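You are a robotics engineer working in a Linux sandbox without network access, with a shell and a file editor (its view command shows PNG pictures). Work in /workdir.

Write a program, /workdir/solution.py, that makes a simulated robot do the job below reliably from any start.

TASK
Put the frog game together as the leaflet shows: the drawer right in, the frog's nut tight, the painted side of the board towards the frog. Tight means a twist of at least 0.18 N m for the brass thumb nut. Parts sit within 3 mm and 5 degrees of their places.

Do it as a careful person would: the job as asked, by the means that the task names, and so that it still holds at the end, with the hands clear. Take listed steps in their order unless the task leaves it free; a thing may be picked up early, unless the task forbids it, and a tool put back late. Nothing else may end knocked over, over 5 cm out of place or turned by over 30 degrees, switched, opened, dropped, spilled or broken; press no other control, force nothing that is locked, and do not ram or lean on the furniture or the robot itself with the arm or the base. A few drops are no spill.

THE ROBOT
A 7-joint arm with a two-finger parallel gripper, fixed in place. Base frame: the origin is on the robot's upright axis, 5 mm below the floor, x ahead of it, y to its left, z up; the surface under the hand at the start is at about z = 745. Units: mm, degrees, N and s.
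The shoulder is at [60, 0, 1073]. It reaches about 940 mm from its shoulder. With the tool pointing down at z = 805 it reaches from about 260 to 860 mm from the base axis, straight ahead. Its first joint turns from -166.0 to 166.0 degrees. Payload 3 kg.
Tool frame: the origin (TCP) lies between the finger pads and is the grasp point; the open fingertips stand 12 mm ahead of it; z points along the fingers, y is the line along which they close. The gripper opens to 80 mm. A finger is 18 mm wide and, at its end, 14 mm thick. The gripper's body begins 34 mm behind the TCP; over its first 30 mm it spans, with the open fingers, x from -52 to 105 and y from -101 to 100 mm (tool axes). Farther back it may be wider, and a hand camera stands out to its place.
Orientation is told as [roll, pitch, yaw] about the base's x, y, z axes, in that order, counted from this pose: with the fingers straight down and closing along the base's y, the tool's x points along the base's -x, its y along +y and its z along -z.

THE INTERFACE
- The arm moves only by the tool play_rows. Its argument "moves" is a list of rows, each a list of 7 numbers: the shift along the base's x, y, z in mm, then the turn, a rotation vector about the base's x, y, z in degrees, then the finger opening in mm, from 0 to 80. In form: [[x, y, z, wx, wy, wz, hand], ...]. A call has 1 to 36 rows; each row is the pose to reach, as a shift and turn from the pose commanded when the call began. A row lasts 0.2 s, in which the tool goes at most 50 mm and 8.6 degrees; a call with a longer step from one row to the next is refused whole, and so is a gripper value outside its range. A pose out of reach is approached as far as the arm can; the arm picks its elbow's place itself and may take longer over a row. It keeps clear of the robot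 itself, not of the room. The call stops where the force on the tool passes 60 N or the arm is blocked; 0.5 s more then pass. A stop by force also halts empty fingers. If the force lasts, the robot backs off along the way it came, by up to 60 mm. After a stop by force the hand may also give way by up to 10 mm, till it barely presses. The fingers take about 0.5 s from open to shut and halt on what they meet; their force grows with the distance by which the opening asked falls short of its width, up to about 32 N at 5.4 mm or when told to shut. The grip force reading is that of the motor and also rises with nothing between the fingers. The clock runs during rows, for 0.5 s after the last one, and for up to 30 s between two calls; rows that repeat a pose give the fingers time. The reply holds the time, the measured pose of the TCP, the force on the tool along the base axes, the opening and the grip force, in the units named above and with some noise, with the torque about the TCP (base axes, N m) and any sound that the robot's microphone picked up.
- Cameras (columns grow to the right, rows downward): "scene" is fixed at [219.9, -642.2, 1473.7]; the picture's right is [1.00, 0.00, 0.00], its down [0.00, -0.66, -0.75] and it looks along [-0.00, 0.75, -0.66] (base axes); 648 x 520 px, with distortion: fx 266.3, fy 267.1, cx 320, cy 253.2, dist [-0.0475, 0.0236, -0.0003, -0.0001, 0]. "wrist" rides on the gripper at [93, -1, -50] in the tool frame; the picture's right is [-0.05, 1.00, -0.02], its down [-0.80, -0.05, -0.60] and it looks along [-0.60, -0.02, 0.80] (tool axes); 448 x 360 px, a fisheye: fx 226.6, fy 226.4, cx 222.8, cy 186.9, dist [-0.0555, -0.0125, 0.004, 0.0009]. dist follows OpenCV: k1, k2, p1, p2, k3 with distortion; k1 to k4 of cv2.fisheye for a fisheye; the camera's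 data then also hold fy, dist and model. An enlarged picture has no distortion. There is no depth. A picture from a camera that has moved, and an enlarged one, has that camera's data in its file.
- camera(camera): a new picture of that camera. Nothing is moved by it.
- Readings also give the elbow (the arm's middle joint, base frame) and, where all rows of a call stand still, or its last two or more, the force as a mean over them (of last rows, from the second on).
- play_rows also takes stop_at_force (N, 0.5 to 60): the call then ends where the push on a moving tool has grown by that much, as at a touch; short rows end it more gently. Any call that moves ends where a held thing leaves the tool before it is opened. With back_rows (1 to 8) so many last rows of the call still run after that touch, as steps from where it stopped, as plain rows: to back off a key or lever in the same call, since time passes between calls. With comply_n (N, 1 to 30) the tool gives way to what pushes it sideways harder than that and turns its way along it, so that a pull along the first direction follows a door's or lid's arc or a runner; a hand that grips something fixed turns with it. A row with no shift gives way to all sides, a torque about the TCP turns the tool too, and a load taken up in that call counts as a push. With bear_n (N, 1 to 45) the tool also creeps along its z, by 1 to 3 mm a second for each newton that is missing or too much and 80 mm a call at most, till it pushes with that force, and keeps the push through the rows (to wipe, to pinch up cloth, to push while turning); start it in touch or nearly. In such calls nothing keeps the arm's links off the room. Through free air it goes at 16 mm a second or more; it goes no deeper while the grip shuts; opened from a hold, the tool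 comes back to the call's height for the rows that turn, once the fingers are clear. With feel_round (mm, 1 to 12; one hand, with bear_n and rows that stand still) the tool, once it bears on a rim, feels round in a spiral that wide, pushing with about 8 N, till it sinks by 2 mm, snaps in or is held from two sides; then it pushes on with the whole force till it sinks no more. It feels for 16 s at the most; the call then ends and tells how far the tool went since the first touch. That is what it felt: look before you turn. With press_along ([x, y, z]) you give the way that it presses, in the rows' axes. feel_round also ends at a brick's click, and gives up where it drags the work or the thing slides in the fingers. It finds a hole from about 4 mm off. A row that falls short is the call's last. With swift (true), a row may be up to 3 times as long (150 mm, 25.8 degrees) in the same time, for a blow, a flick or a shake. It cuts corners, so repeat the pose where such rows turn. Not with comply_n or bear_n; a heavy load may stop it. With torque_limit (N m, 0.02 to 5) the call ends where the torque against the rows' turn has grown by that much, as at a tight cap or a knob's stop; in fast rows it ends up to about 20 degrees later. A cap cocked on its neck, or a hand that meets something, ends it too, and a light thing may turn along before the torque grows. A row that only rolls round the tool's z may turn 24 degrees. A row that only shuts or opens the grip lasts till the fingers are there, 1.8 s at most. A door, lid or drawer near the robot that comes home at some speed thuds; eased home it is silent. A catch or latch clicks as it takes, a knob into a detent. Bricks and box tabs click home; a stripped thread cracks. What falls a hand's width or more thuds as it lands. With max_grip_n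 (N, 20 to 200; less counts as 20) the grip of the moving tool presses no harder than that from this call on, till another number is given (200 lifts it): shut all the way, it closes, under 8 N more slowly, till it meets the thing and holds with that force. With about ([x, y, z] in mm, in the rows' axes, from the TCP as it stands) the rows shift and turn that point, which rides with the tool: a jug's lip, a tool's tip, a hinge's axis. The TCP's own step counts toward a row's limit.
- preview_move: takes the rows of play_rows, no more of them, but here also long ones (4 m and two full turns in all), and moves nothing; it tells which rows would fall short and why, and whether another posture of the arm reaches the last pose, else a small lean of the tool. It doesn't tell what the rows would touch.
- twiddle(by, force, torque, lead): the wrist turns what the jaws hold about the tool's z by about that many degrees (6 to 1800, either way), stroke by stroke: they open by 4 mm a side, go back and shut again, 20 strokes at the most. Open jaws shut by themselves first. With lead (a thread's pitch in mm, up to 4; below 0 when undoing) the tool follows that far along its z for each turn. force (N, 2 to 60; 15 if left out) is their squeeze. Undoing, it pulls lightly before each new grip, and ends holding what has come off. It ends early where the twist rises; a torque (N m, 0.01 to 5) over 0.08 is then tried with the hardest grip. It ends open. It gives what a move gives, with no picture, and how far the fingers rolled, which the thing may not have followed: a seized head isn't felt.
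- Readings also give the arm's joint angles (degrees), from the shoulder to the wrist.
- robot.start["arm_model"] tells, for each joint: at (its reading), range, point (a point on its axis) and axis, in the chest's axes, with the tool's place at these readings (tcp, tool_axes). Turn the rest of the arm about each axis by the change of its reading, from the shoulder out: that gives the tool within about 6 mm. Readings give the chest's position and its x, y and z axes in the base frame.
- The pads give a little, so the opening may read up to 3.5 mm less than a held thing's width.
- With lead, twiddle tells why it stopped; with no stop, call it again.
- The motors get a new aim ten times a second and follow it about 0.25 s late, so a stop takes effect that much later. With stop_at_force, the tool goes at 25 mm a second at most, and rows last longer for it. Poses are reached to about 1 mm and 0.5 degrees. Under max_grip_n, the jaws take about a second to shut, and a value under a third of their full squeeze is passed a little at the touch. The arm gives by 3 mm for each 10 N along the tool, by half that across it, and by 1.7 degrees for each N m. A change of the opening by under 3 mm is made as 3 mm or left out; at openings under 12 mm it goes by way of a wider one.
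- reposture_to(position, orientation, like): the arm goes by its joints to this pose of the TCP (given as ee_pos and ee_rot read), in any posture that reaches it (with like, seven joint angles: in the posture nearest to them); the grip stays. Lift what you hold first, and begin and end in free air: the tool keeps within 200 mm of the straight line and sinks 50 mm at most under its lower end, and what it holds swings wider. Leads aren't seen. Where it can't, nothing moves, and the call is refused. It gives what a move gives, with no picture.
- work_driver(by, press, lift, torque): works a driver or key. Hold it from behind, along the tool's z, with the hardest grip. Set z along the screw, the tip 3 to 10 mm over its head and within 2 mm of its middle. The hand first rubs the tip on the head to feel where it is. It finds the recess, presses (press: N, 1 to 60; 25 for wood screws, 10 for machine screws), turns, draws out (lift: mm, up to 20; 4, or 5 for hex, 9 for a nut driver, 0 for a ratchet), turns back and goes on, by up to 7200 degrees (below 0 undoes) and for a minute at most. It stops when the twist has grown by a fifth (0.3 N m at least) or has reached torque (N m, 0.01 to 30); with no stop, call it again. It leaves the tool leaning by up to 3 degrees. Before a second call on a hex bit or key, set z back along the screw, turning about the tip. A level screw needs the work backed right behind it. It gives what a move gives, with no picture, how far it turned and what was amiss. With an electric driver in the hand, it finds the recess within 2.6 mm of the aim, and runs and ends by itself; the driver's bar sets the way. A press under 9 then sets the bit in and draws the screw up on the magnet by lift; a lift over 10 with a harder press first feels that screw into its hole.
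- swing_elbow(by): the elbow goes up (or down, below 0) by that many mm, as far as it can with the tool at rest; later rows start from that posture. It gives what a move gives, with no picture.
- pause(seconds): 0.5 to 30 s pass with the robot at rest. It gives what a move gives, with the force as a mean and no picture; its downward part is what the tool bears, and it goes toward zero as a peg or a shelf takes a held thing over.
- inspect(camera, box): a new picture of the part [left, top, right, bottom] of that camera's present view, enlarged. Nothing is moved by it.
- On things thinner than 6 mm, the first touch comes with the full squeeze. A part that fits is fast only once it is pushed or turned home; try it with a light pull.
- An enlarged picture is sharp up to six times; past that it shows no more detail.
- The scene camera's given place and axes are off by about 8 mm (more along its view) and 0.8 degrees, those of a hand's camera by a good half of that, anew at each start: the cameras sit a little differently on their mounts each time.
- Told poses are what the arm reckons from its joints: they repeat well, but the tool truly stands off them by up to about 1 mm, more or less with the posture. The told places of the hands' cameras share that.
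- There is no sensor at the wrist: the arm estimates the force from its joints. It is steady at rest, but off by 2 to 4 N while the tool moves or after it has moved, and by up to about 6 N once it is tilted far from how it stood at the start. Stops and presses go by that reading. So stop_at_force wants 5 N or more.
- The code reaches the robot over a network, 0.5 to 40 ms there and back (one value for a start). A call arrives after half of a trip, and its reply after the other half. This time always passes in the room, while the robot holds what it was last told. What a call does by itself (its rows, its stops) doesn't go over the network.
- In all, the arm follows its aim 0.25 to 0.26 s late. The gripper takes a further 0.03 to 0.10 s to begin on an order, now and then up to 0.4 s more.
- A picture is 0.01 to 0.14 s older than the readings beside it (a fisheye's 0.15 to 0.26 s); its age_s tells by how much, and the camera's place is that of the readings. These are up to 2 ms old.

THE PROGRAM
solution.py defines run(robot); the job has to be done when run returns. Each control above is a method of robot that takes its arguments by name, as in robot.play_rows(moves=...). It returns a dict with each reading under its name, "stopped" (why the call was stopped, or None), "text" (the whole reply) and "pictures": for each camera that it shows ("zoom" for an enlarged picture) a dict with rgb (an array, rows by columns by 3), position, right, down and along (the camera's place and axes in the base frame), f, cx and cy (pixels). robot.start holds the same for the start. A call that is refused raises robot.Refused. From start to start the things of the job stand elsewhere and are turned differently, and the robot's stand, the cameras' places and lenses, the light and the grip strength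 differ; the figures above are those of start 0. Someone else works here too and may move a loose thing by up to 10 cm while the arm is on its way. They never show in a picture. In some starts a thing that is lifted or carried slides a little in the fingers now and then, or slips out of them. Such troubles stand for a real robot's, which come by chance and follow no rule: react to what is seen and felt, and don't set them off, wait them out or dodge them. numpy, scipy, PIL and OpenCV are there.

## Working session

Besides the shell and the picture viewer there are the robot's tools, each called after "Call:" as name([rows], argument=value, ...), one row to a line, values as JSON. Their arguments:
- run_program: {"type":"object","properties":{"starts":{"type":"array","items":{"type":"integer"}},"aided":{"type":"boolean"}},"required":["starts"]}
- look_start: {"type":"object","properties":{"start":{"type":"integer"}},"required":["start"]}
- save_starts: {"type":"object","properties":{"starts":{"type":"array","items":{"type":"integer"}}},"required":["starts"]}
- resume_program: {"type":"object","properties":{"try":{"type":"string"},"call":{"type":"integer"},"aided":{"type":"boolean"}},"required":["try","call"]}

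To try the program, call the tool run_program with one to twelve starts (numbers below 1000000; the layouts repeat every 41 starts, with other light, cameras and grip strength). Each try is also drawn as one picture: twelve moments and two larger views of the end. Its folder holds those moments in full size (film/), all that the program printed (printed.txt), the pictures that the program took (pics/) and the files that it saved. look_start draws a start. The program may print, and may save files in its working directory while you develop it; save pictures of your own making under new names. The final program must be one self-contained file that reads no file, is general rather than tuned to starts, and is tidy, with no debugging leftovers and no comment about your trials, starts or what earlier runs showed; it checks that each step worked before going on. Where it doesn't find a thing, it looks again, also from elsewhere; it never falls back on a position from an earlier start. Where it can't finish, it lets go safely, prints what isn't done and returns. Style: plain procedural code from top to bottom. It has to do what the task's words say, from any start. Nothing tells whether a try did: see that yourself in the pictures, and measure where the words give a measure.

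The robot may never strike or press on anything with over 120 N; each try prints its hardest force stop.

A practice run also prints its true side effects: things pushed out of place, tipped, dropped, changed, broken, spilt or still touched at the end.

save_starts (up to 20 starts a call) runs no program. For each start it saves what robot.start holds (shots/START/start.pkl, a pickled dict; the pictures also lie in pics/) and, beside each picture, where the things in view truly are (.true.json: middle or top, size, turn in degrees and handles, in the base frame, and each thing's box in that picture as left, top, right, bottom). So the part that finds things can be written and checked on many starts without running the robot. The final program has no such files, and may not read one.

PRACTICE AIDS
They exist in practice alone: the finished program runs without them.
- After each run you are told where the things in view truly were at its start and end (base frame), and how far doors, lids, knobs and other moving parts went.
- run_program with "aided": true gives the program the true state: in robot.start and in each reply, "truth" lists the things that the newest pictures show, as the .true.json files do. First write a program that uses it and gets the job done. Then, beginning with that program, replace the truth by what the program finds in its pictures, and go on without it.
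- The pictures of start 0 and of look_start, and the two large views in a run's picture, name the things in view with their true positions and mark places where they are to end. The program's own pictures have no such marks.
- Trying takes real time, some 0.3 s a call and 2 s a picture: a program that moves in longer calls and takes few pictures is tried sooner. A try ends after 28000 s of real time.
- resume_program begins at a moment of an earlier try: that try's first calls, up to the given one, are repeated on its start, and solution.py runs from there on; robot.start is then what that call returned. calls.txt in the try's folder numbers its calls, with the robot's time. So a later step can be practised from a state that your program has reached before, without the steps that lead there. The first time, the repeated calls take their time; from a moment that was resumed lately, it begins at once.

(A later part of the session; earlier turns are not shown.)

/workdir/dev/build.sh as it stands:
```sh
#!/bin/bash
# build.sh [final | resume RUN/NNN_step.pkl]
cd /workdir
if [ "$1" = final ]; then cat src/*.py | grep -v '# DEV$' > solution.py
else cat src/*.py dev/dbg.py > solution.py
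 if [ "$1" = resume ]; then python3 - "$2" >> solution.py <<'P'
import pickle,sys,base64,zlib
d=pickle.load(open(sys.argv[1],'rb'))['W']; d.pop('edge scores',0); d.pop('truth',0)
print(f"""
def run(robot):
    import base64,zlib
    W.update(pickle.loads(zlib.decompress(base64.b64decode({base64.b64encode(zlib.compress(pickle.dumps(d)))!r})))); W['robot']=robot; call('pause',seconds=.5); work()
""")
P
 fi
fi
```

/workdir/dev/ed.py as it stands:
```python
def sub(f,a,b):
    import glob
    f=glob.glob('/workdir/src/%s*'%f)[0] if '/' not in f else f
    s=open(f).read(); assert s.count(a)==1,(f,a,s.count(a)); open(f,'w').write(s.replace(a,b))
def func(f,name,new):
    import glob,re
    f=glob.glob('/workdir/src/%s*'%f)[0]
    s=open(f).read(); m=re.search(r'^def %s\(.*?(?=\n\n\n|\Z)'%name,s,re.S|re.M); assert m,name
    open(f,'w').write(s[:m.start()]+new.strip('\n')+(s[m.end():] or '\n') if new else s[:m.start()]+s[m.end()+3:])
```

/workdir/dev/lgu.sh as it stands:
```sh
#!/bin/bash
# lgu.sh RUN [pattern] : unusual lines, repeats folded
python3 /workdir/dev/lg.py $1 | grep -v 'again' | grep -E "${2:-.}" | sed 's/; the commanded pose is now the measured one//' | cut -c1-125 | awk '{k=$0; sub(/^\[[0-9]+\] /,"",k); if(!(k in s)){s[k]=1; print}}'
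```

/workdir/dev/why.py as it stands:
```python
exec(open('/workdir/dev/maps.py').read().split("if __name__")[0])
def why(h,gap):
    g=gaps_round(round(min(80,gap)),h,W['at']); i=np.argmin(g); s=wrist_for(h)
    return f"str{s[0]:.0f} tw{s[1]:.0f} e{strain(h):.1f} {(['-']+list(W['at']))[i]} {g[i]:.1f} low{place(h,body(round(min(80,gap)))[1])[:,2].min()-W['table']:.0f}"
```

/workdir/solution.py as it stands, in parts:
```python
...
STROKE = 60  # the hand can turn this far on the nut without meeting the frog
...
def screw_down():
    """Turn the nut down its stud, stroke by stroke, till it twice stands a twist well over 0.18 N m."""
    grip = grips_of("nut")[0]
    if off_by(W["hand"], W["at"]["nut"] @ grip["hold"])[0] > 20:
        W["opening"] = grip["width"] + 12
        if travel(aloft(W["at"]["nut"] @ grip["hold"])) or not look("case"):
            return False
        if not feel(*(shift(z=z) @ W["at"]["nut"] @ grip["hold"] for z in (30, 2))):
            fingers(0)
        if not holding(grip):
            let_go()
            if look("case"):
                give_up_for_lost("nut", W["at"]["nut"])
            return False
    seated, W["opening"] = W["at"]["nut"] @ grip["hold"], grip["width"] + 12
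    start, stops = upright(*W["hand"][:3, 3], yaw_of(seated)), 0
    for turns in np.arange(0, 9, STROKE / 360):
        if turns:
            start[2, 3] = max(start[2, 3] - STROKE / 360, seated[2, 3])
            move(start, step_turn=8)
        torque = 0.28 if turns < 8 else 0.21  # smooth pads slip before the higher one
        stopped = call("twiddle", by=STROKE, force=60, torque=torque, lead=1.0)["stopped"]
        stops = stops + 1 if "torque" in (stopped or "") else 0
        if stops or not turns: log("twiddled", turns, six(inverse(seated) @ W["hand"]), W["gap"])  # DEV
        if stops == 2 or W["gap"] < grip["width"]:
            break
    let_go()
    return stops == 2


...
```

```bash
cd /workdir && python3 - <<'E'
exec(open('dev/ed.py').read())
sub('70','for turns in np.arange(0, 9, STROKE / 360):','for turns in np.arange(0, 10, STROKE / 360):')
sub('70','0.28 if turns < 8 else 0.21','0.28 if turns < 9 else 0.21')
E
dev/build.sh && python3 -m py_compile solution.py && (time timeout 500 python3 dev/sim.py 0 2>&1 | tail -20)
```

```text
0 11s aside-wheel(0:16) drawer:2 frog:1 nut:7 wheel:2 first:7 second:6 board:3
real	0m11.245s
user	0m10.278s
sys	0m0.952s
```

```bash
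cd /workdir && cat src/30_pictures.py; cat dev/dbg.py
```

```text
# ---------------------------------------------------------------- pictures

def project(pic, points, eye=None):
    eye = pic["eye"] if eye is None else eye
    d = (np.asarray(points, float) - eye[:3, 3]) @ eye[:3, :3]
    if pic.get("model") == "fisheye":
        r = np.hypot(d[..., 0], d[..., 1]) + 1e-9
        t = np.minimum(np.arctan2(r, d[..., 2]), 1.5)
        gain = t * np.polyval([*pic["dist"][3::-1], 1], t * t) / r
    else:
        gain = 1 / np.maximum(d[..., 2], 1.0)
    return np.stack([pic["cx"] + pic["f"] * d[..., 0] * gain,
                     pic["cy"] + pic.get("fy", pic["f"]) * d[..., 1] * gain], -1)


def sample(image, pixels):
    rows = np.clip(pixels, -9, 9999).astype(np.float32).reshape(-1, *pixels.shape[-2:])
    return cv2.remap(image, rows, None, cv2.INTER_LINEAR).reshape(pixels.shape[:-1] + image.shape[2:])


def seen_at(pic, colour, points):
    """How much the points look like the colour, and whether they are in clear view."""
    pixels = project(pic, points)
    return sample(pic["like"][colour], pixels), sample(pic["clear"], pixels) > 0.99


def fill(image, pixels, value):
    outline = cv2.convexHull((np.clip(pixels, -3e4, 3e4) * 16).astype(np.int32))
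    cv2.fillConvexPoly(image, outline, value, shift=4)


def spread(points):
    """The points and more between them, since the lens bends straight edges."""
    return np.linspace(points[:, None], points[None], 7).reshape(-1, 3)


def ramp(value, none, full):
    return np.clip((value - none) / (full - none), 0, 1)


def likenesses(image):
    """For each colour of the game, how much each pixel looks like it."""
    hue, rich, bright = cv2.split(cv2.cvtColor(cv2.GaussianBlur(image, (0, 0), 0.6) / 255, cv2.COLOR_RGB2HSV))

    def near(centre, width, least):
        return (ramp(np.abs(wrap(hue - centre)), width + 5, width - 3) * ramp(rich, least - 0.06, least + 0.06)
                * ramp(bright, 0.06, 0.14))

    warm = near(47, 26, 0.19)
    golden = ramp((hue - 37) / 12 + (rich - 0.53) / 0.2, -0.3, 0.6)
    return {"deck": near(162, 24, 0.2), "green": near(103, 24, 0.27), "blue": near(222, 18, 0.4),
            "pale blue": near(226, 20, 0.18), "red": near(6, 17, 0.36), "wood": warm * (1 - 0.5 * golden),
            "brass": warm * (0.7 + 0.3 * golden), "yellow": warm * (0.5 + 0.5 * golden),
            "white": ramp(rich, 0.32, 0.18) * ramp(bright, 0.25, 0.45), "hole": ramp(bright, 0.36, 0.16),
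            "gaudy": ramp(rich, 0.15, 0.27) * ramp(bright, 0.06, 0.14), "light": np.log(bright + 0.03),
            "any": 0 * hue}


def developed(pic):
    """Add the camera's pose, a colour-balanced image and the part that the hand leaves clear."""
    pic = dict(pic, hand=W["hand"], told=shift(*pic["position"]))
    pic["told"][:3, :3] = Rotation.from_matrix(np.array([pic["right"], pic["down"], pic["along"]]).T).as_matrix()
    pic["eye"] = nudged(pic["told"], W["mount"])
    image = pic["rgb"].astype(np.float32)
    cast = "wide cast" if pic.get("model") == "fisheye" else "zoom cast"
    if cast not in W:
        top, low = image.max(2), image.min(2)
        grey = image[(low > 0.65 * top) & (top > 50) & (top < 245)]
        W[cast] = np.median(grey / grey.mean(1, keepdims=True), 0)
    pic["image"] = image / W[cast]
    pic["like"] = likenesses(pic["image"])
    clear = np.ones(image.shape[:2], np.float32)
    for _, points, _ in hand_shape(round(W["gap"]))[:5]:
        fill(clear, project(pic, place(W["hand"], spread(points))), 0)
    if pic.get("model") == "fisheye":
        rows, columns = np.indices(clear.shape)
        clear[np.hypot(columns - pic["cx"], rows - pic["cy"]) > 0.94 * pic["f"]] = 0
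    pic["clear"] = cv2.erode(clear, np.ones((5, 5)))
    return pic


def wide():
    call("pause", seconds=0.5)
    W["wide"] = developed(call("camera", camera="wrist")["pictures"]["wrist"])
    return W["wide"]


def eye_in_hand():
    return nudged(inverse(W["wide"]["hand"]) @ W["wide"]["told"], W["mount"])


def enlarged(points):
    """An enlarged wrist picture that takes in the points, as far as they are in view."""
    size = np.array(W["wide"]["rgb"].shape[1::-1], float)
    pixels = project(W["wide"], points, W["hand"] @ eye_in_hand())
    low = np.clip(pixels.min(0), [30, 5], size - [70, 45])
    high = np.clip(pixels.max(0), low + 40, size - [30, 5])
    call("pause", seconds=0.5)
    return developed(call("inspect", camera="wrist", box=[*map(float, (*low, *high))])["pictures"]["zoom"])


def viewpoint(target, distance, yaw, slant):
    """The hand's pose from which the camera looks at the target, slant degrees off straight down."""
    eye = eye_in_hand()
    hand = turn(z=yaw) @ turn(y=np.degrees(np.arctan2(eye[0, 2], -eye[2, 2])) - slant)
    return shift(*(target - place(hand @ eye, [0, 0, distance]))) @ hand


def level_grid(centre, count, cell):
    """A level grid of points, count cells each way from the centre: columns along x, rows along y."""
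    steps = np.arange(-count, count + 1) * cell
    return centre + np.stack([*np.meshgrid(steps, steps), np.zeros((len(steps),) * 2)], -1)


def without(pic, things):
    """The picture with these things blanked out."""
    clear = np.ones_like(pic["clear"])
    for name, pose in things.items():
        for _, points, _ in shape_of(name)[:1 if name == "leaflet" else None]:
            fill(clear, project(pic, place(pose, spread(points) * W["k"])), 0)
    return dict(pic, clear=pic["clear"] * cv2.erode(clear, np.ones((3, 3))))


def without_load(pic):
    return without(pic, {name: pic["hand"] @ held for name, held in W["held"].items()})


# ---------------------------------------------------------------- fitting shapes to pictures

def first_hits(shape, eye, points):
    """The colour that each ray from the eye through a point meets first, and at what share of the way."""
    nearest, colours = np.full(len(points), np.inf), np.full(len(points), "any", object)
    for colour, _, hull in shape:
        rate = (points - eye) @ hull.equations[:, :3].T
        share = -(hull.equations @ [*eye, 1]) / np.where(rate == 0, 1e-12, rate)
        enter = np.where(rate < 0, share, 0).max(1)
        hit = (enter < np.where(rate >= 0, share, np.inf).min(1)) & (enter < nearest)
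        nearest[hit], colours[hit] = enter[hit], colour
    return colours, nearest


def outline_of(pic, name, pose):
    """Samples of the thing's visible outlines in its own frame: points, outward directions
    and the colours inside and outside."""
    shape, eye = shape_of(name), place(inverse(pose), pic["eye"][:3, 3]) / W["k"]
    spacing = np.ptp(points_of(name, np.eye(4)), axis=0).max() / 60 + 1
    points, outward, own = [], [], []
    for colour, vertices, hull in shape:
        facing = hull.equations @ [*eye, 1] > 0
        for face, corner in np.argwhere(facing[:, None] & ~facing[hull.neighbors] & (colour != "any")):
            a, b = vertices[np.delete(hull.simplices[face], corner)]
            n = int(np.linalg.norm(b - a) / spacing + {"hole": 1.0, "green": 0.0, "blue": 8.0}.get(colour, 0.6))
            if n:
                out = unit(np.cross(b - a, a - eye))
                points += list(a + (np.arange(n)[:, None] + 0.5) / n * (b - a))
                outward += [out * np.sign(out @ (a - vertices.mean(0)))] * n
                own += [colour] * n
    points, outward, own = np.reshape(points, (-1, 3)), np.reshape(outward, (-1, 3)), np.array(own, object)
    inside, inside_at = first_hits(shape, eye, points - 0.3 * outward)
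    outside, outside_at = first_hits(shape, eye, points + 0.9 * outward)
    seen = (inside == own) & (inside_at > 0.95) & (outside != own) & (outside_at > 0.97)
    return points[seen] * W["k"], outward[seen], own[seen], outside[seen]


def find_edges(pic, outline, pose, reach):
    """Seek the outline's edges within reach (mm). Returns the points whose edge was found,
    the edges' pixels and normals, and how many points were in view."""
    points, outward, own, outside = outline
    if reach < 2:  # the frog's body is known only roughly
        points, outward, own, outside = (column[own != "green"] for column in outline)
    at = project(pic, place(pose, points))
    if not len(points):
        return points, at, at, 0
    across = np.cross(outward, unit(points - place(inverse(pose), pic["eye"][:3, 3])))
    along = unit(project(pic, place(pose, points + 0.1 * across)) - at)
    normal = np.stack([-along[:, 1], along[:, 0]], 1)
    rate = 10 * np.sum(normal * (project(pic, place(pose, points + 0.1 * outward)) - at), 1)
    normal *= np.sign(rate)[:, None]
    span = np.clip(reach * np.median(np.abs(rate)), 1.5, 60) + 3
    steps = np.arange(-span, span, 0.5)
    pixels = at[:, None] + steps[:, None] * normal[:, None]
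    likeness = np.zeros(pixels.shape[:2])
    for colour in {*own, *outside}:
        likeness += sample(pic["like"][colour], pixels) * (1.0 * (own == colour) - (outside == colour))[:, None]
    drop = (ndimage.maximum_filter1d(likeness, 7, axis=1, origin=3)
            - ndimage.minimum_filter1d(likeness, 7, axis=1, origin=-3))
    slope = ndimage.gaussian_filter1d(sample(pic["image"], pixels), 1.6, axis=1, order=1, mode="nearest")
    slope = 2 * np.linalg.norm(slope - 0.5 * slope.mean(2, keepdims=True), axis=2)
    clear = ndimage.minimum_filter1d(sample(pic["clear"], pixels) > 0.99, 7, axis=1)
    crest = (slope == ndimage.maximum_filter1d(slope, 3, axis=1)) & clear & (np.abs(steps) < span - 2.9)
    score = crest * np.sqrt(slope) * ramp(drop, 0.15, 0.7) * (1 - 0.5 * (steps / span) ** 2)
    best, rows = np.clip(np.argmax(score, 1), 1, len(steps) - 2), np.arange(len(at))
    before, peak, after = (slope[rows, best + i] for i in (-1, 0, 1))
    offset = steps[best] + 0.25 * np.clip((after - before) / (2 * peak - before - after + 1e-9), -1, 1)
    found = score[rows, best] > 0.4
    return points[found], (at + offset[:, None] * normal)[found], normal[found], clear[:, len(steps) // 2].sum()


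def edge_misses(pic, edges, pose, eye=None, scale=1.0):
    """How many pixels each found edge lies off the outline."""
    points, pixels, normal, _ = edges
    return np.sum((project(pic, place(pose, points * scale), eye) - pixels) * normal, 1)


def solve(misses, values, slack, noise):
    """Robust least squares for values that should stay within about slack of zero."""
    for _ in range(6):
        miss = misses(values)
        rates = np.stack([(misses(values + 0.01 * e) - miss) / 0.01 for e in np.eye(len(values))], 1)
        weight = 0.3 / (noise ** 2 + miss ** 2)
        normal = rates.T @ (rates * weight[:, None]) + np.diag(1 / np.square(slack))
        values = values - np.linalg.solve(normal, rates.T @ (weight * miss) + values / np.square(slack))
    return values


def fit(pics, name, pose, slack, reaches, pivot=None):
    """Fit a thing's outline to pictures. slack: how far it may lie off along and about the pivot's axes,
    else the base's. Returns the pose and the share of the outline that the pictures bear out."""
    def varied(six):
        return nudged(pivot, six) @ inverse(pivot) @ pose

    def misses(six):
        return np.concatenate([edge_misses(p, e, varied(six)) for p, e in zip(pics, edges)])

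    values, pivot = np.zeros(6), shift(*pose[:3, 3]) if pivot is None else pivot
    sharpness = pics[0]["f"] / max(place(inverse(pics[0]["eye"]), pose[:3, 3])[2], 60)
    for reach in reaches:
        edges = [find_edges(p, outline_of(p, name, varied(values)), varied(values), reach) for p in pics]
        values = solve(misses, values, slack, max(0.6, 0.3 * reach * sharpness))
    borne_out = np.sum(np.abs(misses(values)) < max(1.2, 0.6 * sharpness))
    return varied(values), borne_out / max(sum(e[3] for e in edges), 25)


def match(pics, name, rest, centre, window, yaws):
    """Slide and turn a thing's coloured silhouette over pictures, round a centre. rest is its pose
    at x = y = yaw = 0. Returns the best score, 1 at most, and its pose."""
    points = points_of(name, rest)
    middle = (points.min(0) + points.max(0)) / 2
    rest, size = shift(*-middle[:2]) @ rest, np.linalg.norm(np.ptp(points, axis=0))
    cell = size / 110 + 0.5
    n, m = int(0.72 * size / cell) + 8, int(window / cell) + 1
    centre = np.array([centre[0], centre[1], middle[2]])
    shape = [(colour, vertices) for colour, vertices, _ in shape_of(name)
             if colour != "hole" or np.ptp(vertices[:, 0]) > 10]
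    colours = sorted({colour for colour, _ in shape} - {"any"})
    scores = np.zeros((len(yaws), 2 * m + 1, 2 * m + 1))
    for pic in pics:
        pixels = project(pic, level_grid(centre, n + m, cell))
        clear = sample(pic["clear"], pixels)
        like = [sample(pic["like"][colour], pixels) for colour in colours]
        around = np.max([v for v, colour in zip(like, colours) if colour not in ("white", "hole")], 0) * clear
        eye = pic["eye"][:3, 3] - centre
        blur = 2 * np.linalg.norm(eye) / pic["f"] / cell
        for i, yaw in enumerate(yaws):
            pose = turn(z=yaw) @ shift(z=-middle[2]) @ rest
            solids = [(colour, place(pose, vertices * W["k"])) for colour, vertices in shape]
            drawn = np.zeros((2 * n + 1, 2 * n + 1), np.uint8)
            for colour, v in sorted(solids, key=lambda s: s[1][:, 2].max()):
                flat = eye[:2] + (v[:, :2] - eye[:2]) * eye[2] / np.maximum(eye[2] - v[:, 2:], 1)
                fill(drawn, flat / cell + n, 99 if colour == "any" else colours.index(colour) + 1)
            masks = [np.float32(drawn == j + 1) for j in range(len(colours))]
            weights = np.array([mask.sum() + 1e-6 for mask in masks]) ** 0.5
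            for mask, v, weight in zip(masks, like, weights):
                scores[i] += cv2.matchTemplate((2 * v - 1) * clear, mask, cv2.TM_CCORR) / weight / weights.sum()
            band = np.float32(np.abs(cv2.distanceTransform(np.uint8(drawn == 0), cv2.DIST_L2, 3) - blur - 3) <= 2)
            scores[i] -= cv2.matchTemplate(around, band, cv2.TM_CCORR) / (band.sum() + 1)
    i, row, column = np.unravel_index(np.argmax(scores), scores.shape)
    x, y = centre[0] + (column - m) * cell, centre[1] + (row - m) * cell
    return scores.max() / len(pics), upright(x, y, 0, yaws[i]) @ rest, (x, y), yaws[i]


def search(pics, name, rests, centre, window):
    """The best match of a thing near a centre, in any of its ways to rest and turned any way."""
    yaws = np.arange(0, 180, 3) if name == "board" else np.arange(0, 360, 10)  # the board may show as a thin line
    rough = [(*match(pics, name, rest, centre, window, yaws), rest) for rest in rests]
    _, _, centre, yaw, rest = max(rough, key=lambda found: found[0])
    return match(pics, name, rest, centre, 12, yaw + np.arange(-8, 9, 2))[:2]


import pickle
np.set_printoptions(precision=2,suppress=True,linewidth=200)
def six(p): return np.r_[p[:3,3],rotvec(p)]
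def log(*a):
    t=' '.join(f'{x:.2f}' if isinstance(x,(float,np.floating)) else str(x) for x in a)
    if 'robot' in W: open('log.txt','a').write(f"[{W.get('n',0)}] {t}\n")
    else: print(t)
def scene(P,rad,name):
    if 'sc' not in W: W['sc']=W['robot'].start['pictures'].get('scene') or call('camera',camera='scene')['pictures']['scene']
    pic=W['sc']; d=np.asarray(P,float)-pic['position']; x,y,z=d@pic['right'],d@pic['down'],d@pic['along']
    u,v=x/z,y/z; k=pic['dist']; r2=u*u+v*v; g=1+k[0]*r2+k[1]*r2**2; u,v=pic['cx']+pic['f']*u*g,pic['cy']+pic['f']*v*g; h=pic['f']*rad/z
    try: cv2.imwrite(name+'.png',call('inspect',camera='scene',box=[float(x) for x in (u-h*1.25,v-h,u+h*1.25,v+h)])['pictures']['zoom']['rgb'][:,:,::-1])
    except W['robot'].Refused as e: print(e)
def state(): 
    import copy
    d={k:copy.deepcopy(v) for k,v in W.items() if k not in ('robot','wide','sc')}
    if 'wide' in W: d['wide']={k:v for k,v in W['wide'].items() if k not in('like','image','clear')}; d['wide']['rgb']=np.zeros((360,448,0))
    return d
def dump(pic,name,*things,old=None,quality=None,pivot=None):
    if 'robot' not in W: return
    name=f"{W['n']:03d}_{name}".replace(' ','_')
    if old is not None:
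        f=old if pivot is None else pivot; log(name,six(inverse(f)@things[0][1]@inverse(old)@f),quality)
    d={k:v for k,v in pic.items() if k not in('like','image','clear')}; d['gap']=W['gap']; d['things']=things; d['old']=old; d['W']=state()
    pickle.dump(d,open(name+'.pkl','wb'))
_call=call
def call(control,**a):
    r=_call(control,**a); W['n']=W.get('n',0)+1
    if r.get('truth'): W['truth']=r['truth']
    extra=[l for l in r['text'].split('\n') if l.startswith(('sound','heard','note'))]
    if r['stopped'] or extra: log(control,str(r['stopped'])[:110],extra,W['hand'][:3,3],W['force'],'gap',W['gap'],'j',W['joints'][2],W['joints'][6])
    return r
DROPS=['drawer','frog','nut','wheel','first hoop','board']
if 'run' in globals() and '__file__' in globals() and 'cam' not in globals() or 'cam' not in globals():
    _run,_pick_up,_work=run,pick_up,work
    def run(robot):
        W['aided']=bool(robot.start.get('truth')); _run(robot)
    def pick_up(name,grip):
        ok=_pick_up(name,grip)
        if ok and W.get('aided') and name in DROPS and name not in W.setdefault('dropped',[]):
            W['dropped'].append(name); rng=np.random.default_rng(int(W['hand'][0,3]*10)); h=rng.uniform(0,130); d=unit(W['at']['case'][:3,3]-W['hand'][:3,3])*max(0,h-90)
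            log('DROP',name,h+30); move(shift(d[0],d[1],h)@W['hand'])
            call('play_rows',moves=[[0,0,0,0,0,0,float(min(80,W['gap']+4))],[0,0,0,0,0,0,float(min(80,W['gap']+4))],[0,0,25,0,0,0,float(min(80,W['gap']+4))]]); fingers(0)
        return ok
    def work():
        if not W.get('aided'): return _work()
        for name in SEATS:
            for _ in range(4*(name not in W['done'])):
                dump(W["wide"], "step_" + name)
                if put_in(name): W['done'].append(name); break
                log("AMISS", name); clear_hand()
                if name=='board' and _==1: break
                find_again()
        print('not done',[n for n in SEATS if n not in W['done']])
```

Call:
run_program(starts=[52,53,54,55,56,57,58,59,60,61,62,63])

```text
start 52: the program ran to its end; ended at 882 s after 422 calls; force stops 0; side effects: none; picture: runs/029_start52/film.png
truly, at the start (base frame, mm): frog game case middle [379.0, 447.0, 791.0], turned -103.0 degrees; scoring drawer middle [175.0, 768.0, 755.0], turned -92.0 degrees; green frog middle [443.0, 263.0, 762.0], turned 56.0 degrees; paddle wheel middle [327.0, 638.0, 746.0], turned 26.0 degrees; painted back board middle [660.0, 354.0, 797.0], turned 173.0 degrees; brass hoop middle [534.0, 315.0, 770.0], turned 123.0 degrees; brass hoop middle [582.0, 242.0, 770.0], turned 123.0 degrees; brass thumb nut middle [624.0, 86.0, 740.0], turned 126.0 degrees; drilled block middle [558.0, 279.0, 742.0], turned -57.0 degrees
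truly, at the end (base frame, mm): frog game case middle [355.0, 414.0, 791.0], turned -128.0 degrees; scoring drawer middle [344.0, 422.0, 763.0], turned -128.0 degrees; green frog middle [357.0, 392.0, 829.0], turned -128.0 degrees; paddle wheel middle [320.0, 440.0, 827.0], turned 53.0 degrees; painted back board middle [406.0, 373.0, 859.0], turned -128.0 degrees; brass hoop middle [273.0, 379.0, 821.0], turned -128.0 degrees; brass hoop middle [368.0, 502.0, 821.0], turned -128.0 degrees; brass thumb nut middle [333.0, 354.0, 811.0], turned -172.0 degrees; drilled block middle [558.0, 279.0, 742.0], turned -57.0 degrees

start 53: the program ran to its end; ended at 958 s after 467 calls; force stops 0; side effects: none; picture: runs/029_start53/film.png
truly, at the start (base frame, mm): frog game case middle [598.0, 449.0, 789.0], turned -64.0 degrees; scoring drawer middle [344.0, 715.0, 753.0], turned -169.0 degrees; green frog middle [489.0, 251.0, 759.0], turned 112.0 degrees; paddle wheel middle [335.0, 442.0, 743.0], turned -97.0 degrees; painted back board middle [832.0, 229.0, 796.0], turned 104.0 degrees; brass hoop middle [691.0, 216.0, 768.0], turned 103.0 degrees; brass hoop middle [712.0, 130.0, 768.0], turned 103.0 degrees; brass thumb nut middle [627.0, 108.0, 737.0], turned 33.0 degrees; drilled block middle [702.0, 173.0, 739.0], turned -77.0 degrees
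truly, at the end (base frame, mm): frog game case middle [581.0, 449.0, 789.0], turned -139.0 degrees; scoring drawer middle [572.0, 459.0, 761.0], turned -139.0 degrees; green frog middle [579.0, 427.0, 827.0], turned -139.0 degrees; paddle wheel middle [552.0, 482.0, 826.0], turned 42.0 degrees; painted back board middle [625.0, 399.0, 858.0], turned -139.0 degrees; brass hoop middle [493.0, 431.0, 820.0], turned -139.0 degrees; brass hoop middle [612.0, 534.0, 820.0], turned -139.0 degrees; brass thumb nut middle [548.0, 394.0, 809.0], turned -20.0 degrees; leaflet middle [796.0, 581.0, 858.0], turned -48.0 degrees

start 54: the program ran to its end; ended at 827 s after 417 calls; force stops 0; side effects: none; picture: runs/029_start54/film.png
truly, at the start (base frame, mm): frog game case middle [473.0, 491.0, 811.0], turned 29.0 degrees; scoring drawer middle [171.0, 703.0, 771.0], turned -43.0 degrees; green frog middle [522.0, 218.0, 779.0], turned 56.0 degrees; paddle wheel middle [439.0, 251.0, 762.0], turned -47.0 degrees; painted back board middle [766.0, 317.0, 818.0], turned 118.0 degrees; brass hoop middle [607.0, 337.0, 788.0], turned 118.0 degrees; brass hoop middle [652.0, 252.0, 788.0], turned 118.0 degrees; brass thumb nut middle [575.0, 81.0, 755.0], turned -6.0 degrees
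truly, at the end (base frame, mm): frog game case middle [437.0, 516.0, 811.0], turned -40.0 degrees; scoring drawer middle [428.0, 504.0, 781.0], turned -40.0 degrees; green frog middle [461.0, 517.0, 852.0], turned -40.0 degrees; paddle wheel middle [406.0, 479.0, 850.0], turned -40.0 degrees; painted back board middle [482.0, 571.0, 885.0], turned -40.0 degrees; brass hoop middle [471.0, 425.0, 844.0], turned 141.0 degrees; brass hoop middle [341.0, 533.0, 844.0], turned 140.0 degrees; brass thumb nut middle [501.0, 490.0, 833.0], turned -11.0 degrees

start 55: the program ran to its end; ended at 1036 s after 519 calls; force stops 1, the hardest at 60 N; side effects: none; picture: runs/029_start55/film.png
truly, at the start (base frame, mm): frog game case middle [488.0, 432.0, 797.0], turned -47.0 degrees; scoring drawer middle [129.0, 497.0, 758.0], turned -63.0 degrees; green frog middle [476.0, 197.0, 765.0], turned 122.0 degrees; paddle wheel middle [374.0, 300.0, 748.0], turned 31.0 degrees; painted back board middle [751.0, 308.0, 804.0], turned 155.0 degrees; brass hoop middle [629.0, 242.0, 775.0], turned 145.0 degrees; brass hoop middle [707.0, 187.0, 775.0], turned 145.0 degrees; brass thumb nut middle [583.0, 34.0, 741.0], turned -146.0 degrees
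truly, at the end (base frame, mm): frog game case middle [381.0, 546.0, 797.0], turned -43.0 degrees; scoring drawer middle [372.0, 535.0, 767.0], turned -43.0 degrees; green frog middle [622.0, 189.0, 773.0], turned 105.0 degrees; paddle wheel middle [374.0, 300.0, 748.0], turned 31.0 degrees; painted back board middle [751.0, 308.0, 804.0], turned 155.0 degrees; brass hoop middle [629.0, 243.0, 775.0], turned 144.0 degrees; brass hoop middle [707.0, 187.0, 775.0], turned 144.0 degrees; brass thumb nut middle [583.0, 34.0, 741.0], turned -146.0 degrees; leaflet middle [603.0, 639.0, 860.0], turned -38.0 degrees
Not fitted: frog, nut, wheel, first hoop, second hoop, board

start 56: the program ran to its end; ended at 813 s after 382 calls; force stops 0; side effects: none; picture: runs/029_start56/film.png
truly, at the start (base frame, mm): frog game case middle [572.0, 230.0, 796.0], turned -87.0 degrees; scoring drawer middle [293.0, 459.0, 759.0], turned -11.0 degrees; green frog middle [524.0, -46.0, 766.0], turned -119.0 degrees; paddle wheel middle [513.0, 547.0, 750.0], turned 37.0 degrees; painted back board middle [772.0, -19.0, 802.0], turned 100.0 degrees; brass hoop middle [658.0, -23.0, 775.0], turned 120.0 degrees; brass hoop middle [703.0, -100.0, 775.0], turned 120.0 degrees; brass thumb nut middle [642.0, -120.0, 744.0], turned 6.0 degrees
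truly, at the end (base frame, mm): frog game case middle [574.0, 229.0, 796.0], turned -87.0 degrees; scoring drawer middle [560.0, 228.0, 768.0], turned -87.0 degrees; green frog middle [590.0, 214.0, 834.0], turned -87.0 degrees; paddle wheel middle [529.0, 227.0, 833.0], turned -87.0 degrees; painted back board middle [640.0, 231.0, 864.0], turned -87.0 degrees; brass hoop middle [533.0, 149.0, 826.0], turned -88.0 degrees; brass hoop middle [526.0, 306.0, 826.0], turned -88.0 degrees; brass thumb nut middle [596.0, 169.0, 816.0], turned 136.0 degrees; leaflet middle [796.0, 343.0, 873.0], turned -58.0 degrees

start 57: the program ran to its end; ended at 961 s after 467 calls; force stops 0; side effects: none; picture: runs/029_start57/film.png
truly, at the start (base frame, mm): frog game case middle [558.0, -220.0, 812.0], turned 107.0 degrees; scoring drawer middle [627.0, 111.0, 772.0], turned -106.0 degrees; green frog middle [512.0, -440.0, 780.0], turned 39.0 degrees; paddle wheel middle [851.0, 54.0, 762.0], turned -85.0 degrees; painted back board middle [690.0, -593.0, 819.0], turned 78.0 degrees; brass hoop middle [601.0, -482.0, 789.0], turned 95.0 degrees; brass hoop middle [609.0, -579.0, 789.0], turned 95.0 degrees; brass thumb nut middle [472.0, -597.0, 756.0], turned 118.0 degrees
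truly, at the end (base frame, mm): frog game case middle [585.0, -212.0, 812.0], turned 151.0 degrees; scoring drawer middle [593.0, -200.0, 782.0], turned 151.0 degrees; green frog middle [562.0, -219.0, 854.0], turned 151.0 degrees; paddle wheel middle [609.0, -171.0, 852.0], turned -29.0 degrees; painted back board middle [552.0, -275.0, 886.0], turned 151.0 degrees; brass hoop middle [534.0, -129.0, 845.0], turned 151.0 degrees; brass hoop middle [684.0, -212.0, 845.0], turned 151.0 degrees; brass thumb nut middle [517.0, -199.0, 834.0], turned 71.0 degrees

start 58: the program ran to its end; ended at 858 s after 419 calls; force stops 0; side effects: none; picture: runs/029_start58/film.png
truly, at the start (base frame, mm): frog game case middle [546.0, 375.0, 797.0], turned -27.0 degrees; scoring drawer middle [304.0, 538.0, 758.0], turned -139.0 degrees; green frog middle [605.0, 65.0, 766.0], turned 167.0 degrees; paddle wheel middle [407.0, 266.0, 749.0], turned -76.0 degrees; painted back board middle [796.0, 173.0, 803.0], turned 159.0 degrees; brass hoop middle [511.0, 117.0, 775.0], turned -88.0 degrees; brass hoop middle [507.0, 210.0, 775.0], turned -88.0 degrees; brass thumb nut middle [739.0, -2.0, 743.0], turned -128.0 degrees; leaflet middle [654.0, 598.0, 877.0], turned -41.0 degrees; drilled block middle [509.0, 163.0, 745.0], turned 92.0 degrees
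truly, at the end (base frame, mm): frog game case middle [512.0, 412.0, 797.0], turned -65.0 degrees; scoring drawer middle [499.0, 406.0, 768.0], turned -65.0 degrees; green frog middle [533.0, 403.0, 837.0], turned -65.0 degrees; paddle wheel middle [470.0, 392.0, 835.0], turned 114.0 degrees; painted back board middle [575.0, 441.0, 868.0], turned -65.0 degrees; brass hoop middle [435.0, 467.0, 829.0], turned 115.0 degrees; brass hoop middle [504.0, 317.0, 829.0], turned -65.0 degrees; brass thumb nut middle [557.0, 362.0, 818.0], turned -175.0 degrees; leaflet middle [654.0, 598.0, 877.0], turned -41.0 degrees; drilled block middle [509.0, 163.0, 745.0], turned 92.0 degrees

start 59: the program ran to its end; ended at 859 s after 419 calls; force stops 0; side effects: none; picture: runs/029_start59/film.png
truly, at the start (base frame, mm): frog game case middle [518.0, 407.0, 804.0], turned -30.0 degrees; scoring drawer middle [237.0, 628.0, 767.0], turned 58.0 degrees; green frog middle [639.0, 156.0, 774.0], turned 130.0 degrees; paddle wheel middle [260.0, 447.0, 758.0], turned -5.0 degrees; painted back board middle [750.0, 278.0, 810.0], turned 146.0 degrees; brass hoop middle [488.0, 149.0, 783.0], turned 122.0 degrees; brass hoop middle [535.0, 74.0, 783.0], turned 122.0 degrees; brass thumb nut middle [675.0, 21.0, 752.0], turned 96.0 degrees
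truly, at the end (base frame, mm): frog game case middle [488.0, 454.0, 804.0], turned -46.0 degrees; scoring drawer middle [478.0, 445.0, 776.0], turned -46.0 degrees; green frog middle [511.0, 453.0, 842.0], turned -46.0 degrees; paddle wheel middle [456.0, 424.0, 840.0], turned -46.0 degrees; painted back board middle [536.0, 499.0, 872.0], turned -46.0 degrees; brass hoop middle [511.0, 366.0, 834.0], turned 134.0 degrees; brass hoop middle [402.0, 480.0, 834.0], turned 134.0 degrees; brass thumb nut middle [544.0, 423.0, 824.0], turned 18.0 degrees; leaflet middle [647.0, 654.0, 869.0], turned -50.0 degrees

start 60: the program ran to its end; ended at 749 s after 365 calls; force stops 0; side effects: none; picture: runs/029_start60/film.png
truly, at the start (base frame, mm): frog game case middle [387.0, 347.0, 806.0], turned -122.0 degrees; scoring drawer middle [81.0, 620.0, 770.0], turned -130.0 degrees; green frog middle [493.0, 165.0, 777.0], turned 144.0 degrees; paddle wheel middle [359.0, 632.0, 760.0], turned 29.0 degrees; painted back board middle [695.0, 402.0, 813.0], turned 5.0 degrees; brass hoop middle [584.0, 295.0, 786.0], turned 174.0 degrees; brass hoop middle [673.0, 285.0, 786.0], turned 174.0 degrees; brass thumb nut middle [620.0, 46.0, 755.0], turned 90.0 degrees; drilled block middle [628.0, 290.0, 757.0], turned -6.0 degrees; grooved block middle [683.0, 401.0, 761.0], turned 5.0 degrees
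truly, at the end (base frame, mm): frog game case middle [390.0, 342.0, 806.0], turned -123.0 degrees; scoring drawer middle [378.0, 350.0, 779.0], turned -123.0 degrees; green frog middle [394.0, 320.0, 845.0], turned -124.0 degrees; paddle wheel middle [353.0, 367.0, 843.0], turned 57.0 degrees; painted back board middle [445.0, 305.0, 875.0], turned -123.0 degrees; brass hoop middle [309.0, 300.0, 837.0], turned -122.0 degrees; brass hoop middle [396.0, 433.0, 837.0], turned -123.0 degrees; brass thumb nut middle [373.0, 280.0, 827.0], turned 29.0 degrees; drilled block middle [628.0, 290.0, 757.0], turned -6.0 degrees; leaflet middle [512.0, 714.0, 881.0], turned -30.0 degrees

start 61: the program ran to its end; ended at 808 s after 392 calls; force stops 0; side effects: none; picture: runs/029_start61/film.png
truly, at the start (base frame, mm): frog game case middle [503.0, 381.0, 803.0], turned -139.0 degrees; scoring drawer middle [267.0, 533.0, 763.0], turned 149.0 degrees; green frog middle [559.0, 174.0, 771.0], turned -105.0 degrees; paddle wheel middle [467.0, 544.0, 754.0], turned 61.0 degrees; painted back board middle [824.0, 221.0, 810.0], turned 138.0 degrees; brass hoop middle [705.0, 201.0, 781.0], turned 136.0 degrees; brass hoop middle [773.0, 134.0, 781.0], turned 136.0 degrees; brass thumb nut middle [645.0, 46.0, 747.0], turned 14.0 degrees
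truly, at the end (base frame, mm): frog game case middle [504.0, 378.0, 803.0], turned -139.0 degrees; scoring drawer middle [495.0, 389.0, 773.0], turned -139.0 degrees; green frog middle [502.0, 354.0, 845.0], turned -139.0 degrees; paddle wheel middle [474.0, 415.0, 843.0], turned -139.0 degrees; painted back board middle [551.0, 324.0, 878.0], turned -139.0 degrees; brass hoop middle [409.0, 359.0, 836.0], turned -139.0 degrees; brass hoop middle [538.0, 471.0, 836.0], turned -139.0 degrees; brass thumb nut middle [468.0, 319.0, 825.0], turned -180.0 degrees; leaflet middle [736.0, 585.0, 876.0], turned -44.0 degrees

start 62: the program ran to its end; ended at 912 s after 426 calls; force stops 0; side effects: none; picture: runs/029_start62/film.png
truly, at the start (base frame, mm): frog game case middle [468.0, 303.0, 795.0], turned 59.0 degrees; scoring drawer middle [259.0, 607.0, 760.0], turned -152.0 degrees; green frog middle [546.0, 81.0, 767.0], turned 88.0 degrees; paddle wheel middle [399.0, 522.0, 752.0], turned 62.0 degrees; painted back board middle [799.0, 209.0, 801.0], turned 168.0 degrees; brass hoop middle [686.0, 166.0, 775.0], turned 159.0 degrees; brass hoop middle [764.0, 136.0, 775.0], turned 159.0 degrees; brass thumb nut middle [687.0, 28.0, 746.0], turned -52.0 degrees
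truly, at the end (base frame, mm): frog game case middle [420.0, 381.0, 795.0], turned 16.0 degrees; scoring drawer middle [424.0, 368.0, 769.0], turned 16.0 degrees; green frog middle [431.0, 399.0, 831.0], turned 16.0 degrees; paddle wheel middle [432.0, 340.0, 830.0], turned 16.0 degrees; painted back board middle [403.0, 441.0, 860.0], turned 16.0 degrees; brass hoop middle [504.0, 361.0, 824.0], turned -164.0 degrees; brass hoop middle [360.0, 320.0, 824.0], turned -164.0 degrees; brass thumb nut middle [471.0, 415.0, 814.0], turned -119.0 degrees; leaflet middle [707.0, 561.0, 879.0], turned -37.0 degrees

start 63: the program ran to its end; ended at 956 s after 453 calls; force stops 0; side effects: none; picture: runs/029_start63/film.png
truly, at the start (base frame, mm): frog game case middle [445.0, 256.0, 800.0], turned 19.0 degrees; scoring drawer middle [206.0, 471.0, 762.0], turned 127.0 degrees; green frog middle [521.0, 17.0, 769.0], turned 46.0 degrees; paddle wheel middle [449.0, 524.0, 752.0], turned -24.0 degrees; painted back board middle [764.0, 157.0, 807.0], turned 158.0 degrees; brass hoop middle [597.0, 135.0, 779.0], turned 118.0 degrees; brass hoop middle [641.0, 54.0, 779.0], turned 118.0 degrees; brass thumb nut middle [647.0, -66.0, 746.0], turned -114.0 degrees; drilled block middle [619.0, 95.0, 748.0], turned -62.0 degrees; grooved block middle [764.0, 157.0, 753.0], turned -22.0 degrees
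truly, at the end (base frame, mm): frog game case middle [473.0, 348.0, 800.0], turned -25.0 degrees; scoring drawer middle [467.0, 335.0, 771.0], turned -25.0 degrees; green frog middle [495.0, 355.0, 840.0], turned -25.0 degrees; paddle wheel middle [454.0, 306.0, 839.0], turned 155.0 degrees; painted back board middle [502.0, 411.0, 872.0], turned -25.0 degrees; brass hoop middle [527.0, 271.0, 832.0], turned 154.0 degrees; brass hoop middle [379.0, 341.0, 832.0], turned 155.0 degrees; brass thumb nut middle [540.0, 339.0, 821.0], turned -155.0 degrees; leaflet middle [694.0, 514.0, 876.0], turned -54.0 degrees; drilled block middle [619.0, 94.0, 748.0], turned -62.0 degrees
```

```bash
cd /workdir; dev/lgu.sh 029_start55 | cut -c1-220 | head -120
```

```text
== 029_start55
[52] [3.0 -1.2 -8.4 0.1 -0.1 -0.07] 1.07 733.01 0.57 0.13 0.67 0.60 0.83 0.73 0.72
[52] room 38.22 4.79 1940.58
[52] slide 13 0.00
[60] play_rows row 36: the force on the tool passed its limit at 60 N (the readings are from after the stop); the [] [311.4 5
[60] slid row 36: the force on the tool passed its limit at 60 N (the readings are from after the stop) 40.2 [-2.1 2.4 -2.5] 
[66] 066_look_case [-2.8 -0.7 -0.3 0. 0. 0.08] 0.96
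[66] AMISS drawer
[87] room 4.55 4.55 4.55
[121] pushed 0.3 [-9. -11. 1.6]
[130] 130_look_frog [-0.4 -2. -0. 0. 0. 1.03] 0.70
[142] play_rows row 8: the held thing left the tool ['heard: thud'] [496.8 232. 939.8] [-0.9 -1.4 -0.4] gap 0.00 j 31.40 -27.
[142] AMISS frog
[163] fallen frog 0.10
[173] lies frog [0.0 0.0 0.0 0.1 0.1 0.0] [601.8 165.8 766.0 -93.7 72.8 -24.16] 117.25
[182] lies frog [0. 0. 0. 0. 0. 0.] [537.9 123.4 733.0 0. 0. 136.] 0.00
[187] sits frog 0.12 1.04 0.01 False
[192] sits frog 0.08 0.85 0.01 False
[197] sits frog 0.06 3.24 0.01 False
[218] fallen frog 0.08
[227] lies frog [0.0 0.0 0.0 0.0 0.0 0.0] [400.2 563.1 806.7 -0.2 -0.7 -39.85] 0.78
[232] sits frog 0.11 0.93 0.00 False
[237] sits frog 0.06 0.93 0.01 False
[242] sits frog 0.06 3.27 0.01 False
[273] lies frog [0. 0. 0. 0.0 0.0 0.0] [400.0 562.3 806.9 -0.5 -1.2 -39.91] 1.33
[278] sits frog 0.11 0.93 0.01 False
[283] sits frog 0.08 0.41 0.01 False
[288] sits frog 0.05 3.10 0.01 False
[319] lies frog [0.0 0.0 0.0 0.1 0.1 0.1] [602.1 165.7 766.4 -91.7 74.1 -22.96] 116.56
[328] lies frog [0.0 0.0 0. 0. 0. 0.0] [400.3 562.4 806.7 -1.0 -1.8 -40.21] 2.07
[333] sits frog 0.09 1.01 0.01 False
[338] sits frog 0.13 0.30 0.01 False
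[343] sits frog 0.06 3.13 0.01 False
[373] lies frog [0.0 0.0 0. 0.0 0. 0.0] [400.0 562.8 806.8 0.0 0.5 -40.56] 0.53
[378] sits frog 0.05 1.06 0.00 False
[383] sits frog 0.09 0.42 0.00 False
[388] sits frog 0.06 3.17 0.01 False
[419] lies frog [0.0 0. 0. 0.0 0. 0.0] [400. 563.3 806.8 -0.0 -0.0 -40.15] 0.07
[424] sits frog 0.08 1.08 0.01 False
[429] sits frog 0.10 0.39 0.01 False
[434] sits frog 0.00 0.00 0.01 False
[455] fallen frog 0.12
[465] lies frog [0.0 0.0 0.0 0.1 0.1 0.2] [601.3 160.1 777.4 39.7 110.0 64.24] 107.29
[474] lies frog [0.0 0. 0. 0. 0.0 0.0] [400.1 562.2 806.6 0.1 0.6 -40.14] 0.66
[479] sits frog 0.10 1.05 0.01 False
[484] sits frog 0.07 1.23 0.01 False
[489] sits frog 0.06 3.47 0.01 False
[519] lies frog [0.0 0.0 0. 0. 0. 0.0] [400.1 562.9 807.3 -0.0 0.1 -39.95] 0.15
```

View /workdir/runs/029_start55/film.png

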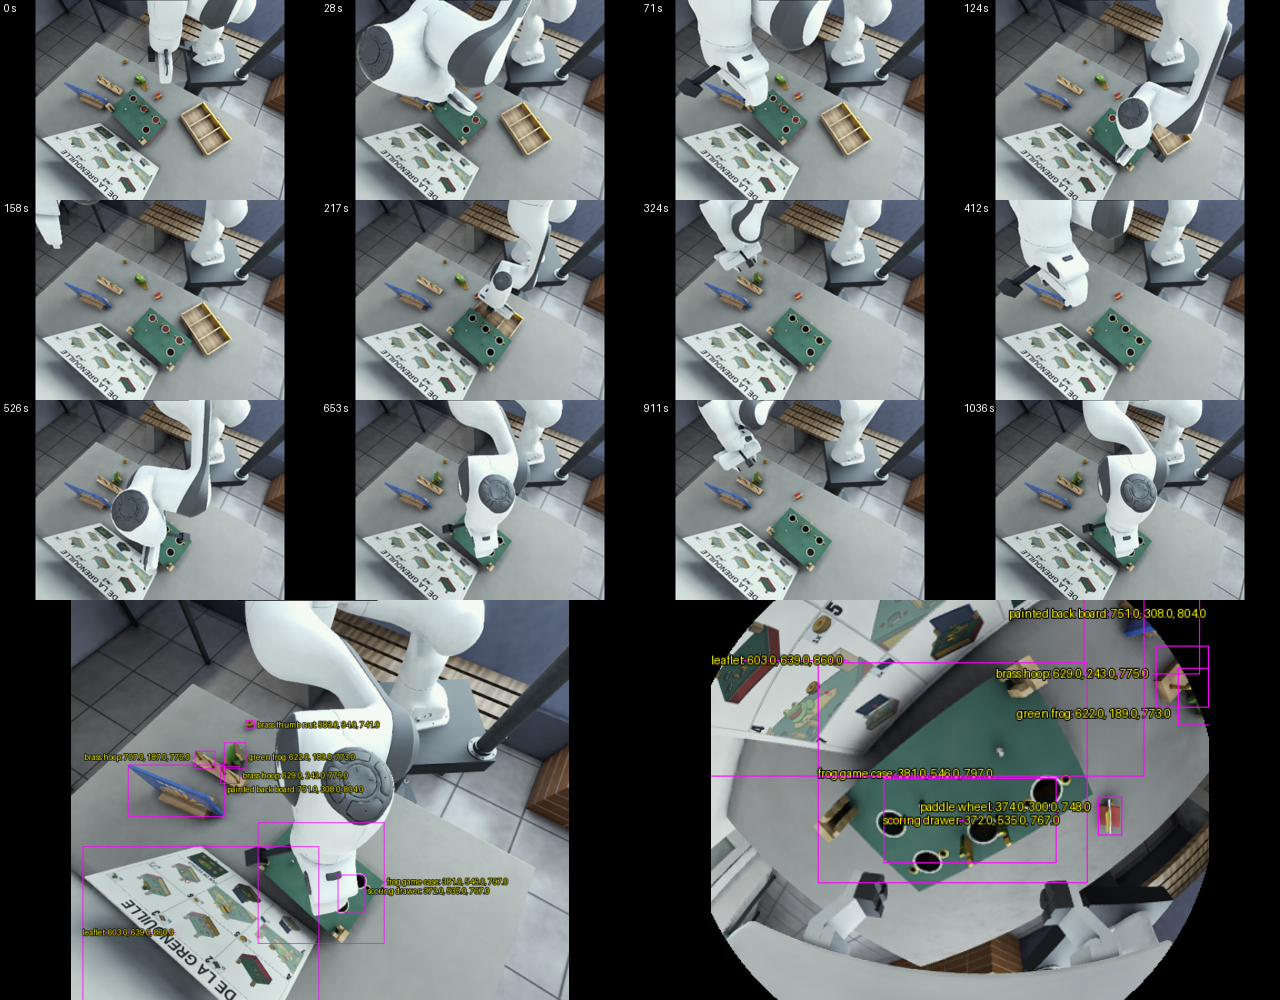

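```bash
cd /workdir && ls runs/029_start55 | head -80; cat dev/show.py; cat dev/off.py; python3 dev/show.py /tmp/a.png 3 520 runs/029_start55/173_lies* runs/029_start55/465_lies*
```

```text
008_seam.pkl
010_seam.pkl
016_sv.pkl
019_sv.pkl
022_sv.pkl
025_cal.pkl
028_cal.pkl
031_cal.pkl
034_cal.pkl
037_ov.pkl
040_ov.pkl
043_ov.pkl
046_ov.pkl
049_ov.pkl
052_ov.pkl
052_step_drawer.pkl
056_look_case.pkl
066_look_case.pkl
072_ov.pkl
075_ov.pkl
078_ov.pkl
081_ov.pkl
084_ov.pkl
087_ov.pkl
087_step_drawer.pkl
090_look_case.pkl
093_look_drawer.pkl
096_look_drawer.pkl
105_held_drawer.pkl
108_held_drawer.pkl
116_look_case.pkl
119_look_case.pkl
125_look_case.pkl
127_sits_drawer.pkl
127_step_frog.pkl
130_look_frog.pkl
133_look_frog.pkl
148_ov.pkl
151_ov.pkl
154_ov.pkl
157_ov.pkl
160_ov.pkl
163_ov.pkl
173_lies0_frog.pkl
173_lies1_frog.pkl
173_lies2_frog.pkl
182_lies0_frog.pkl
182_lies1_frog.pkl
182_lies2_frog.pkl
182_step_frog.pkl
185_look_case.pkl
187_sits_frog.pkl
190_look_case.pkl
192_sits_frog.pkl
195_look_case.pkl
197_sits_frog.pkl
203_ov.pkl
206_ov.pkl
209_ov.pkl
212_ov.pkl
215_ov.pkl
218_ov.pkl
227_lies0_frog.pkl
227_lies1_frog.pkl
227_lies2_frog.pkl
227_step_frog.pkl
230_look_case.pkl
232_sits_frog.pkl
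235_look_case.pkl
237_sits_frog.pkl
240_look_case.pkl
242_sits_frog.pkl
248_ov.pkl
251_ov.pkl
254_ov.pkl
257_ov.pkl
260_ov.pkl
263_ov.pkl
273_lies0_frog.pkl
273_lies1_frog.pkl
# show.py out cols size pkls...  : draws dumps with their fitted outlines
exec(open('/workdir/dev/off.py').read())
ims=[]
for f in sys.argv[4:]:
    if f.endswith('png'): im=cv2.imread(f)[:,:,::-1].copy()
    else:
        reset(); p=load(f); im=p['rgb'].copy()
        for n,pose in p.get('things',()): draw(p,n,pose,im)
    s=int(sys.argv[3])/im.shape[1]; im=cv2.resize(im,None,fx=s,fy=s,interpolation=cv2.INTER_AREA if s<1 else cv2.INTER_CUBIC)
    cv2.putText(im,f.split('start')[-1][:-4],(3,12),0,0.4,(255,0,255),1); ims.append(im)
cam.W(sys.argv[1],cam.tile(ims,int(sys.argv[2])))
import sys,glob,pickle,time; sys.path.insert(0,'/workdir/dev')
import cam
for f in sorted(glob.glob('/workdir/src/*.py')): exec(compile(open(f).read(),f,'exec'))
exec(open('/workdir/dev/dbg.py').read())
np.set_printoptions(precision=2,suppress=True,linewidth=170)
def load(f):
    p=cam.L(f)
    if 'tcp' in p: h=np.eye(4); h[:3,:3]=p['R']@np.diag([-1,1,-1]); h[:3,3]=p['tcp']; p['hand']=h
    W['hand']=p['hand']; W['gap']=p['gap']
    if 'W' in p: W.update(p['W']); W['hand']=p['hand']
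    return developed(p)
def reset(): W.clear(); W.update(mount=np.zeros(6),k=1.,at={},held={},seated=set(),done=[],fallen=set(),racked={'first hoop':-1,'second hoop':1},overviews=0); W['failed poses']=[]
NM={'frog game case':('case',(0,0,9.5)),'scoring drawer':('drawer',(0,0,-22.25)),'green frog':('frog',(-17,5.6,-29.3)),'paddle wheel':('wheel',(0,0,0)),'painted back board':('board',(0,0,-60)),'brass thumb nut':('nut',(0,0,-7)),'brass hoop':('hoop',(0,0,-32.4))}
def truth(s):
    T=cam.truth(s%41); k=T[0]['size'][0]/250; o={}; hs=[]
    for t in T:
        if t['name'] in NM:
            n,d=NM[t['name']]; o[n]=upright(*t['centre'],t['yaw'])@shift(*np.array(d)*k)
            if n=='hoop': hs.append(o[n])
    if len(hs)==2: o['rack']=upright(*(hs[0][:2,3]+hs[1][:2,3])/2,T[0]['foot_top_z'][0],yaw_of(hs[0]))
    return o,k,T[0]['foot_top_z'][0]
def draw(pic,name,pose,im=None,reach=1):
    im=pic['rgb'].copy() if im is None else im
    o=outline_of(pic,name,pose); e=find_edges(pic,o,pose,reach)
    for pts,c in ((project(pic,place(pose,o[0])),(255,0,0)),(project(pic,place(pose,e[0])),(0,255,255))):
        for q in pts:
            if np.abs(q).max()<5000: cv2.circle(im,tuple((q*8).round().astype(int).tolist()),7,c,-1,cv2.LINE_AA,3)
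    return im
```

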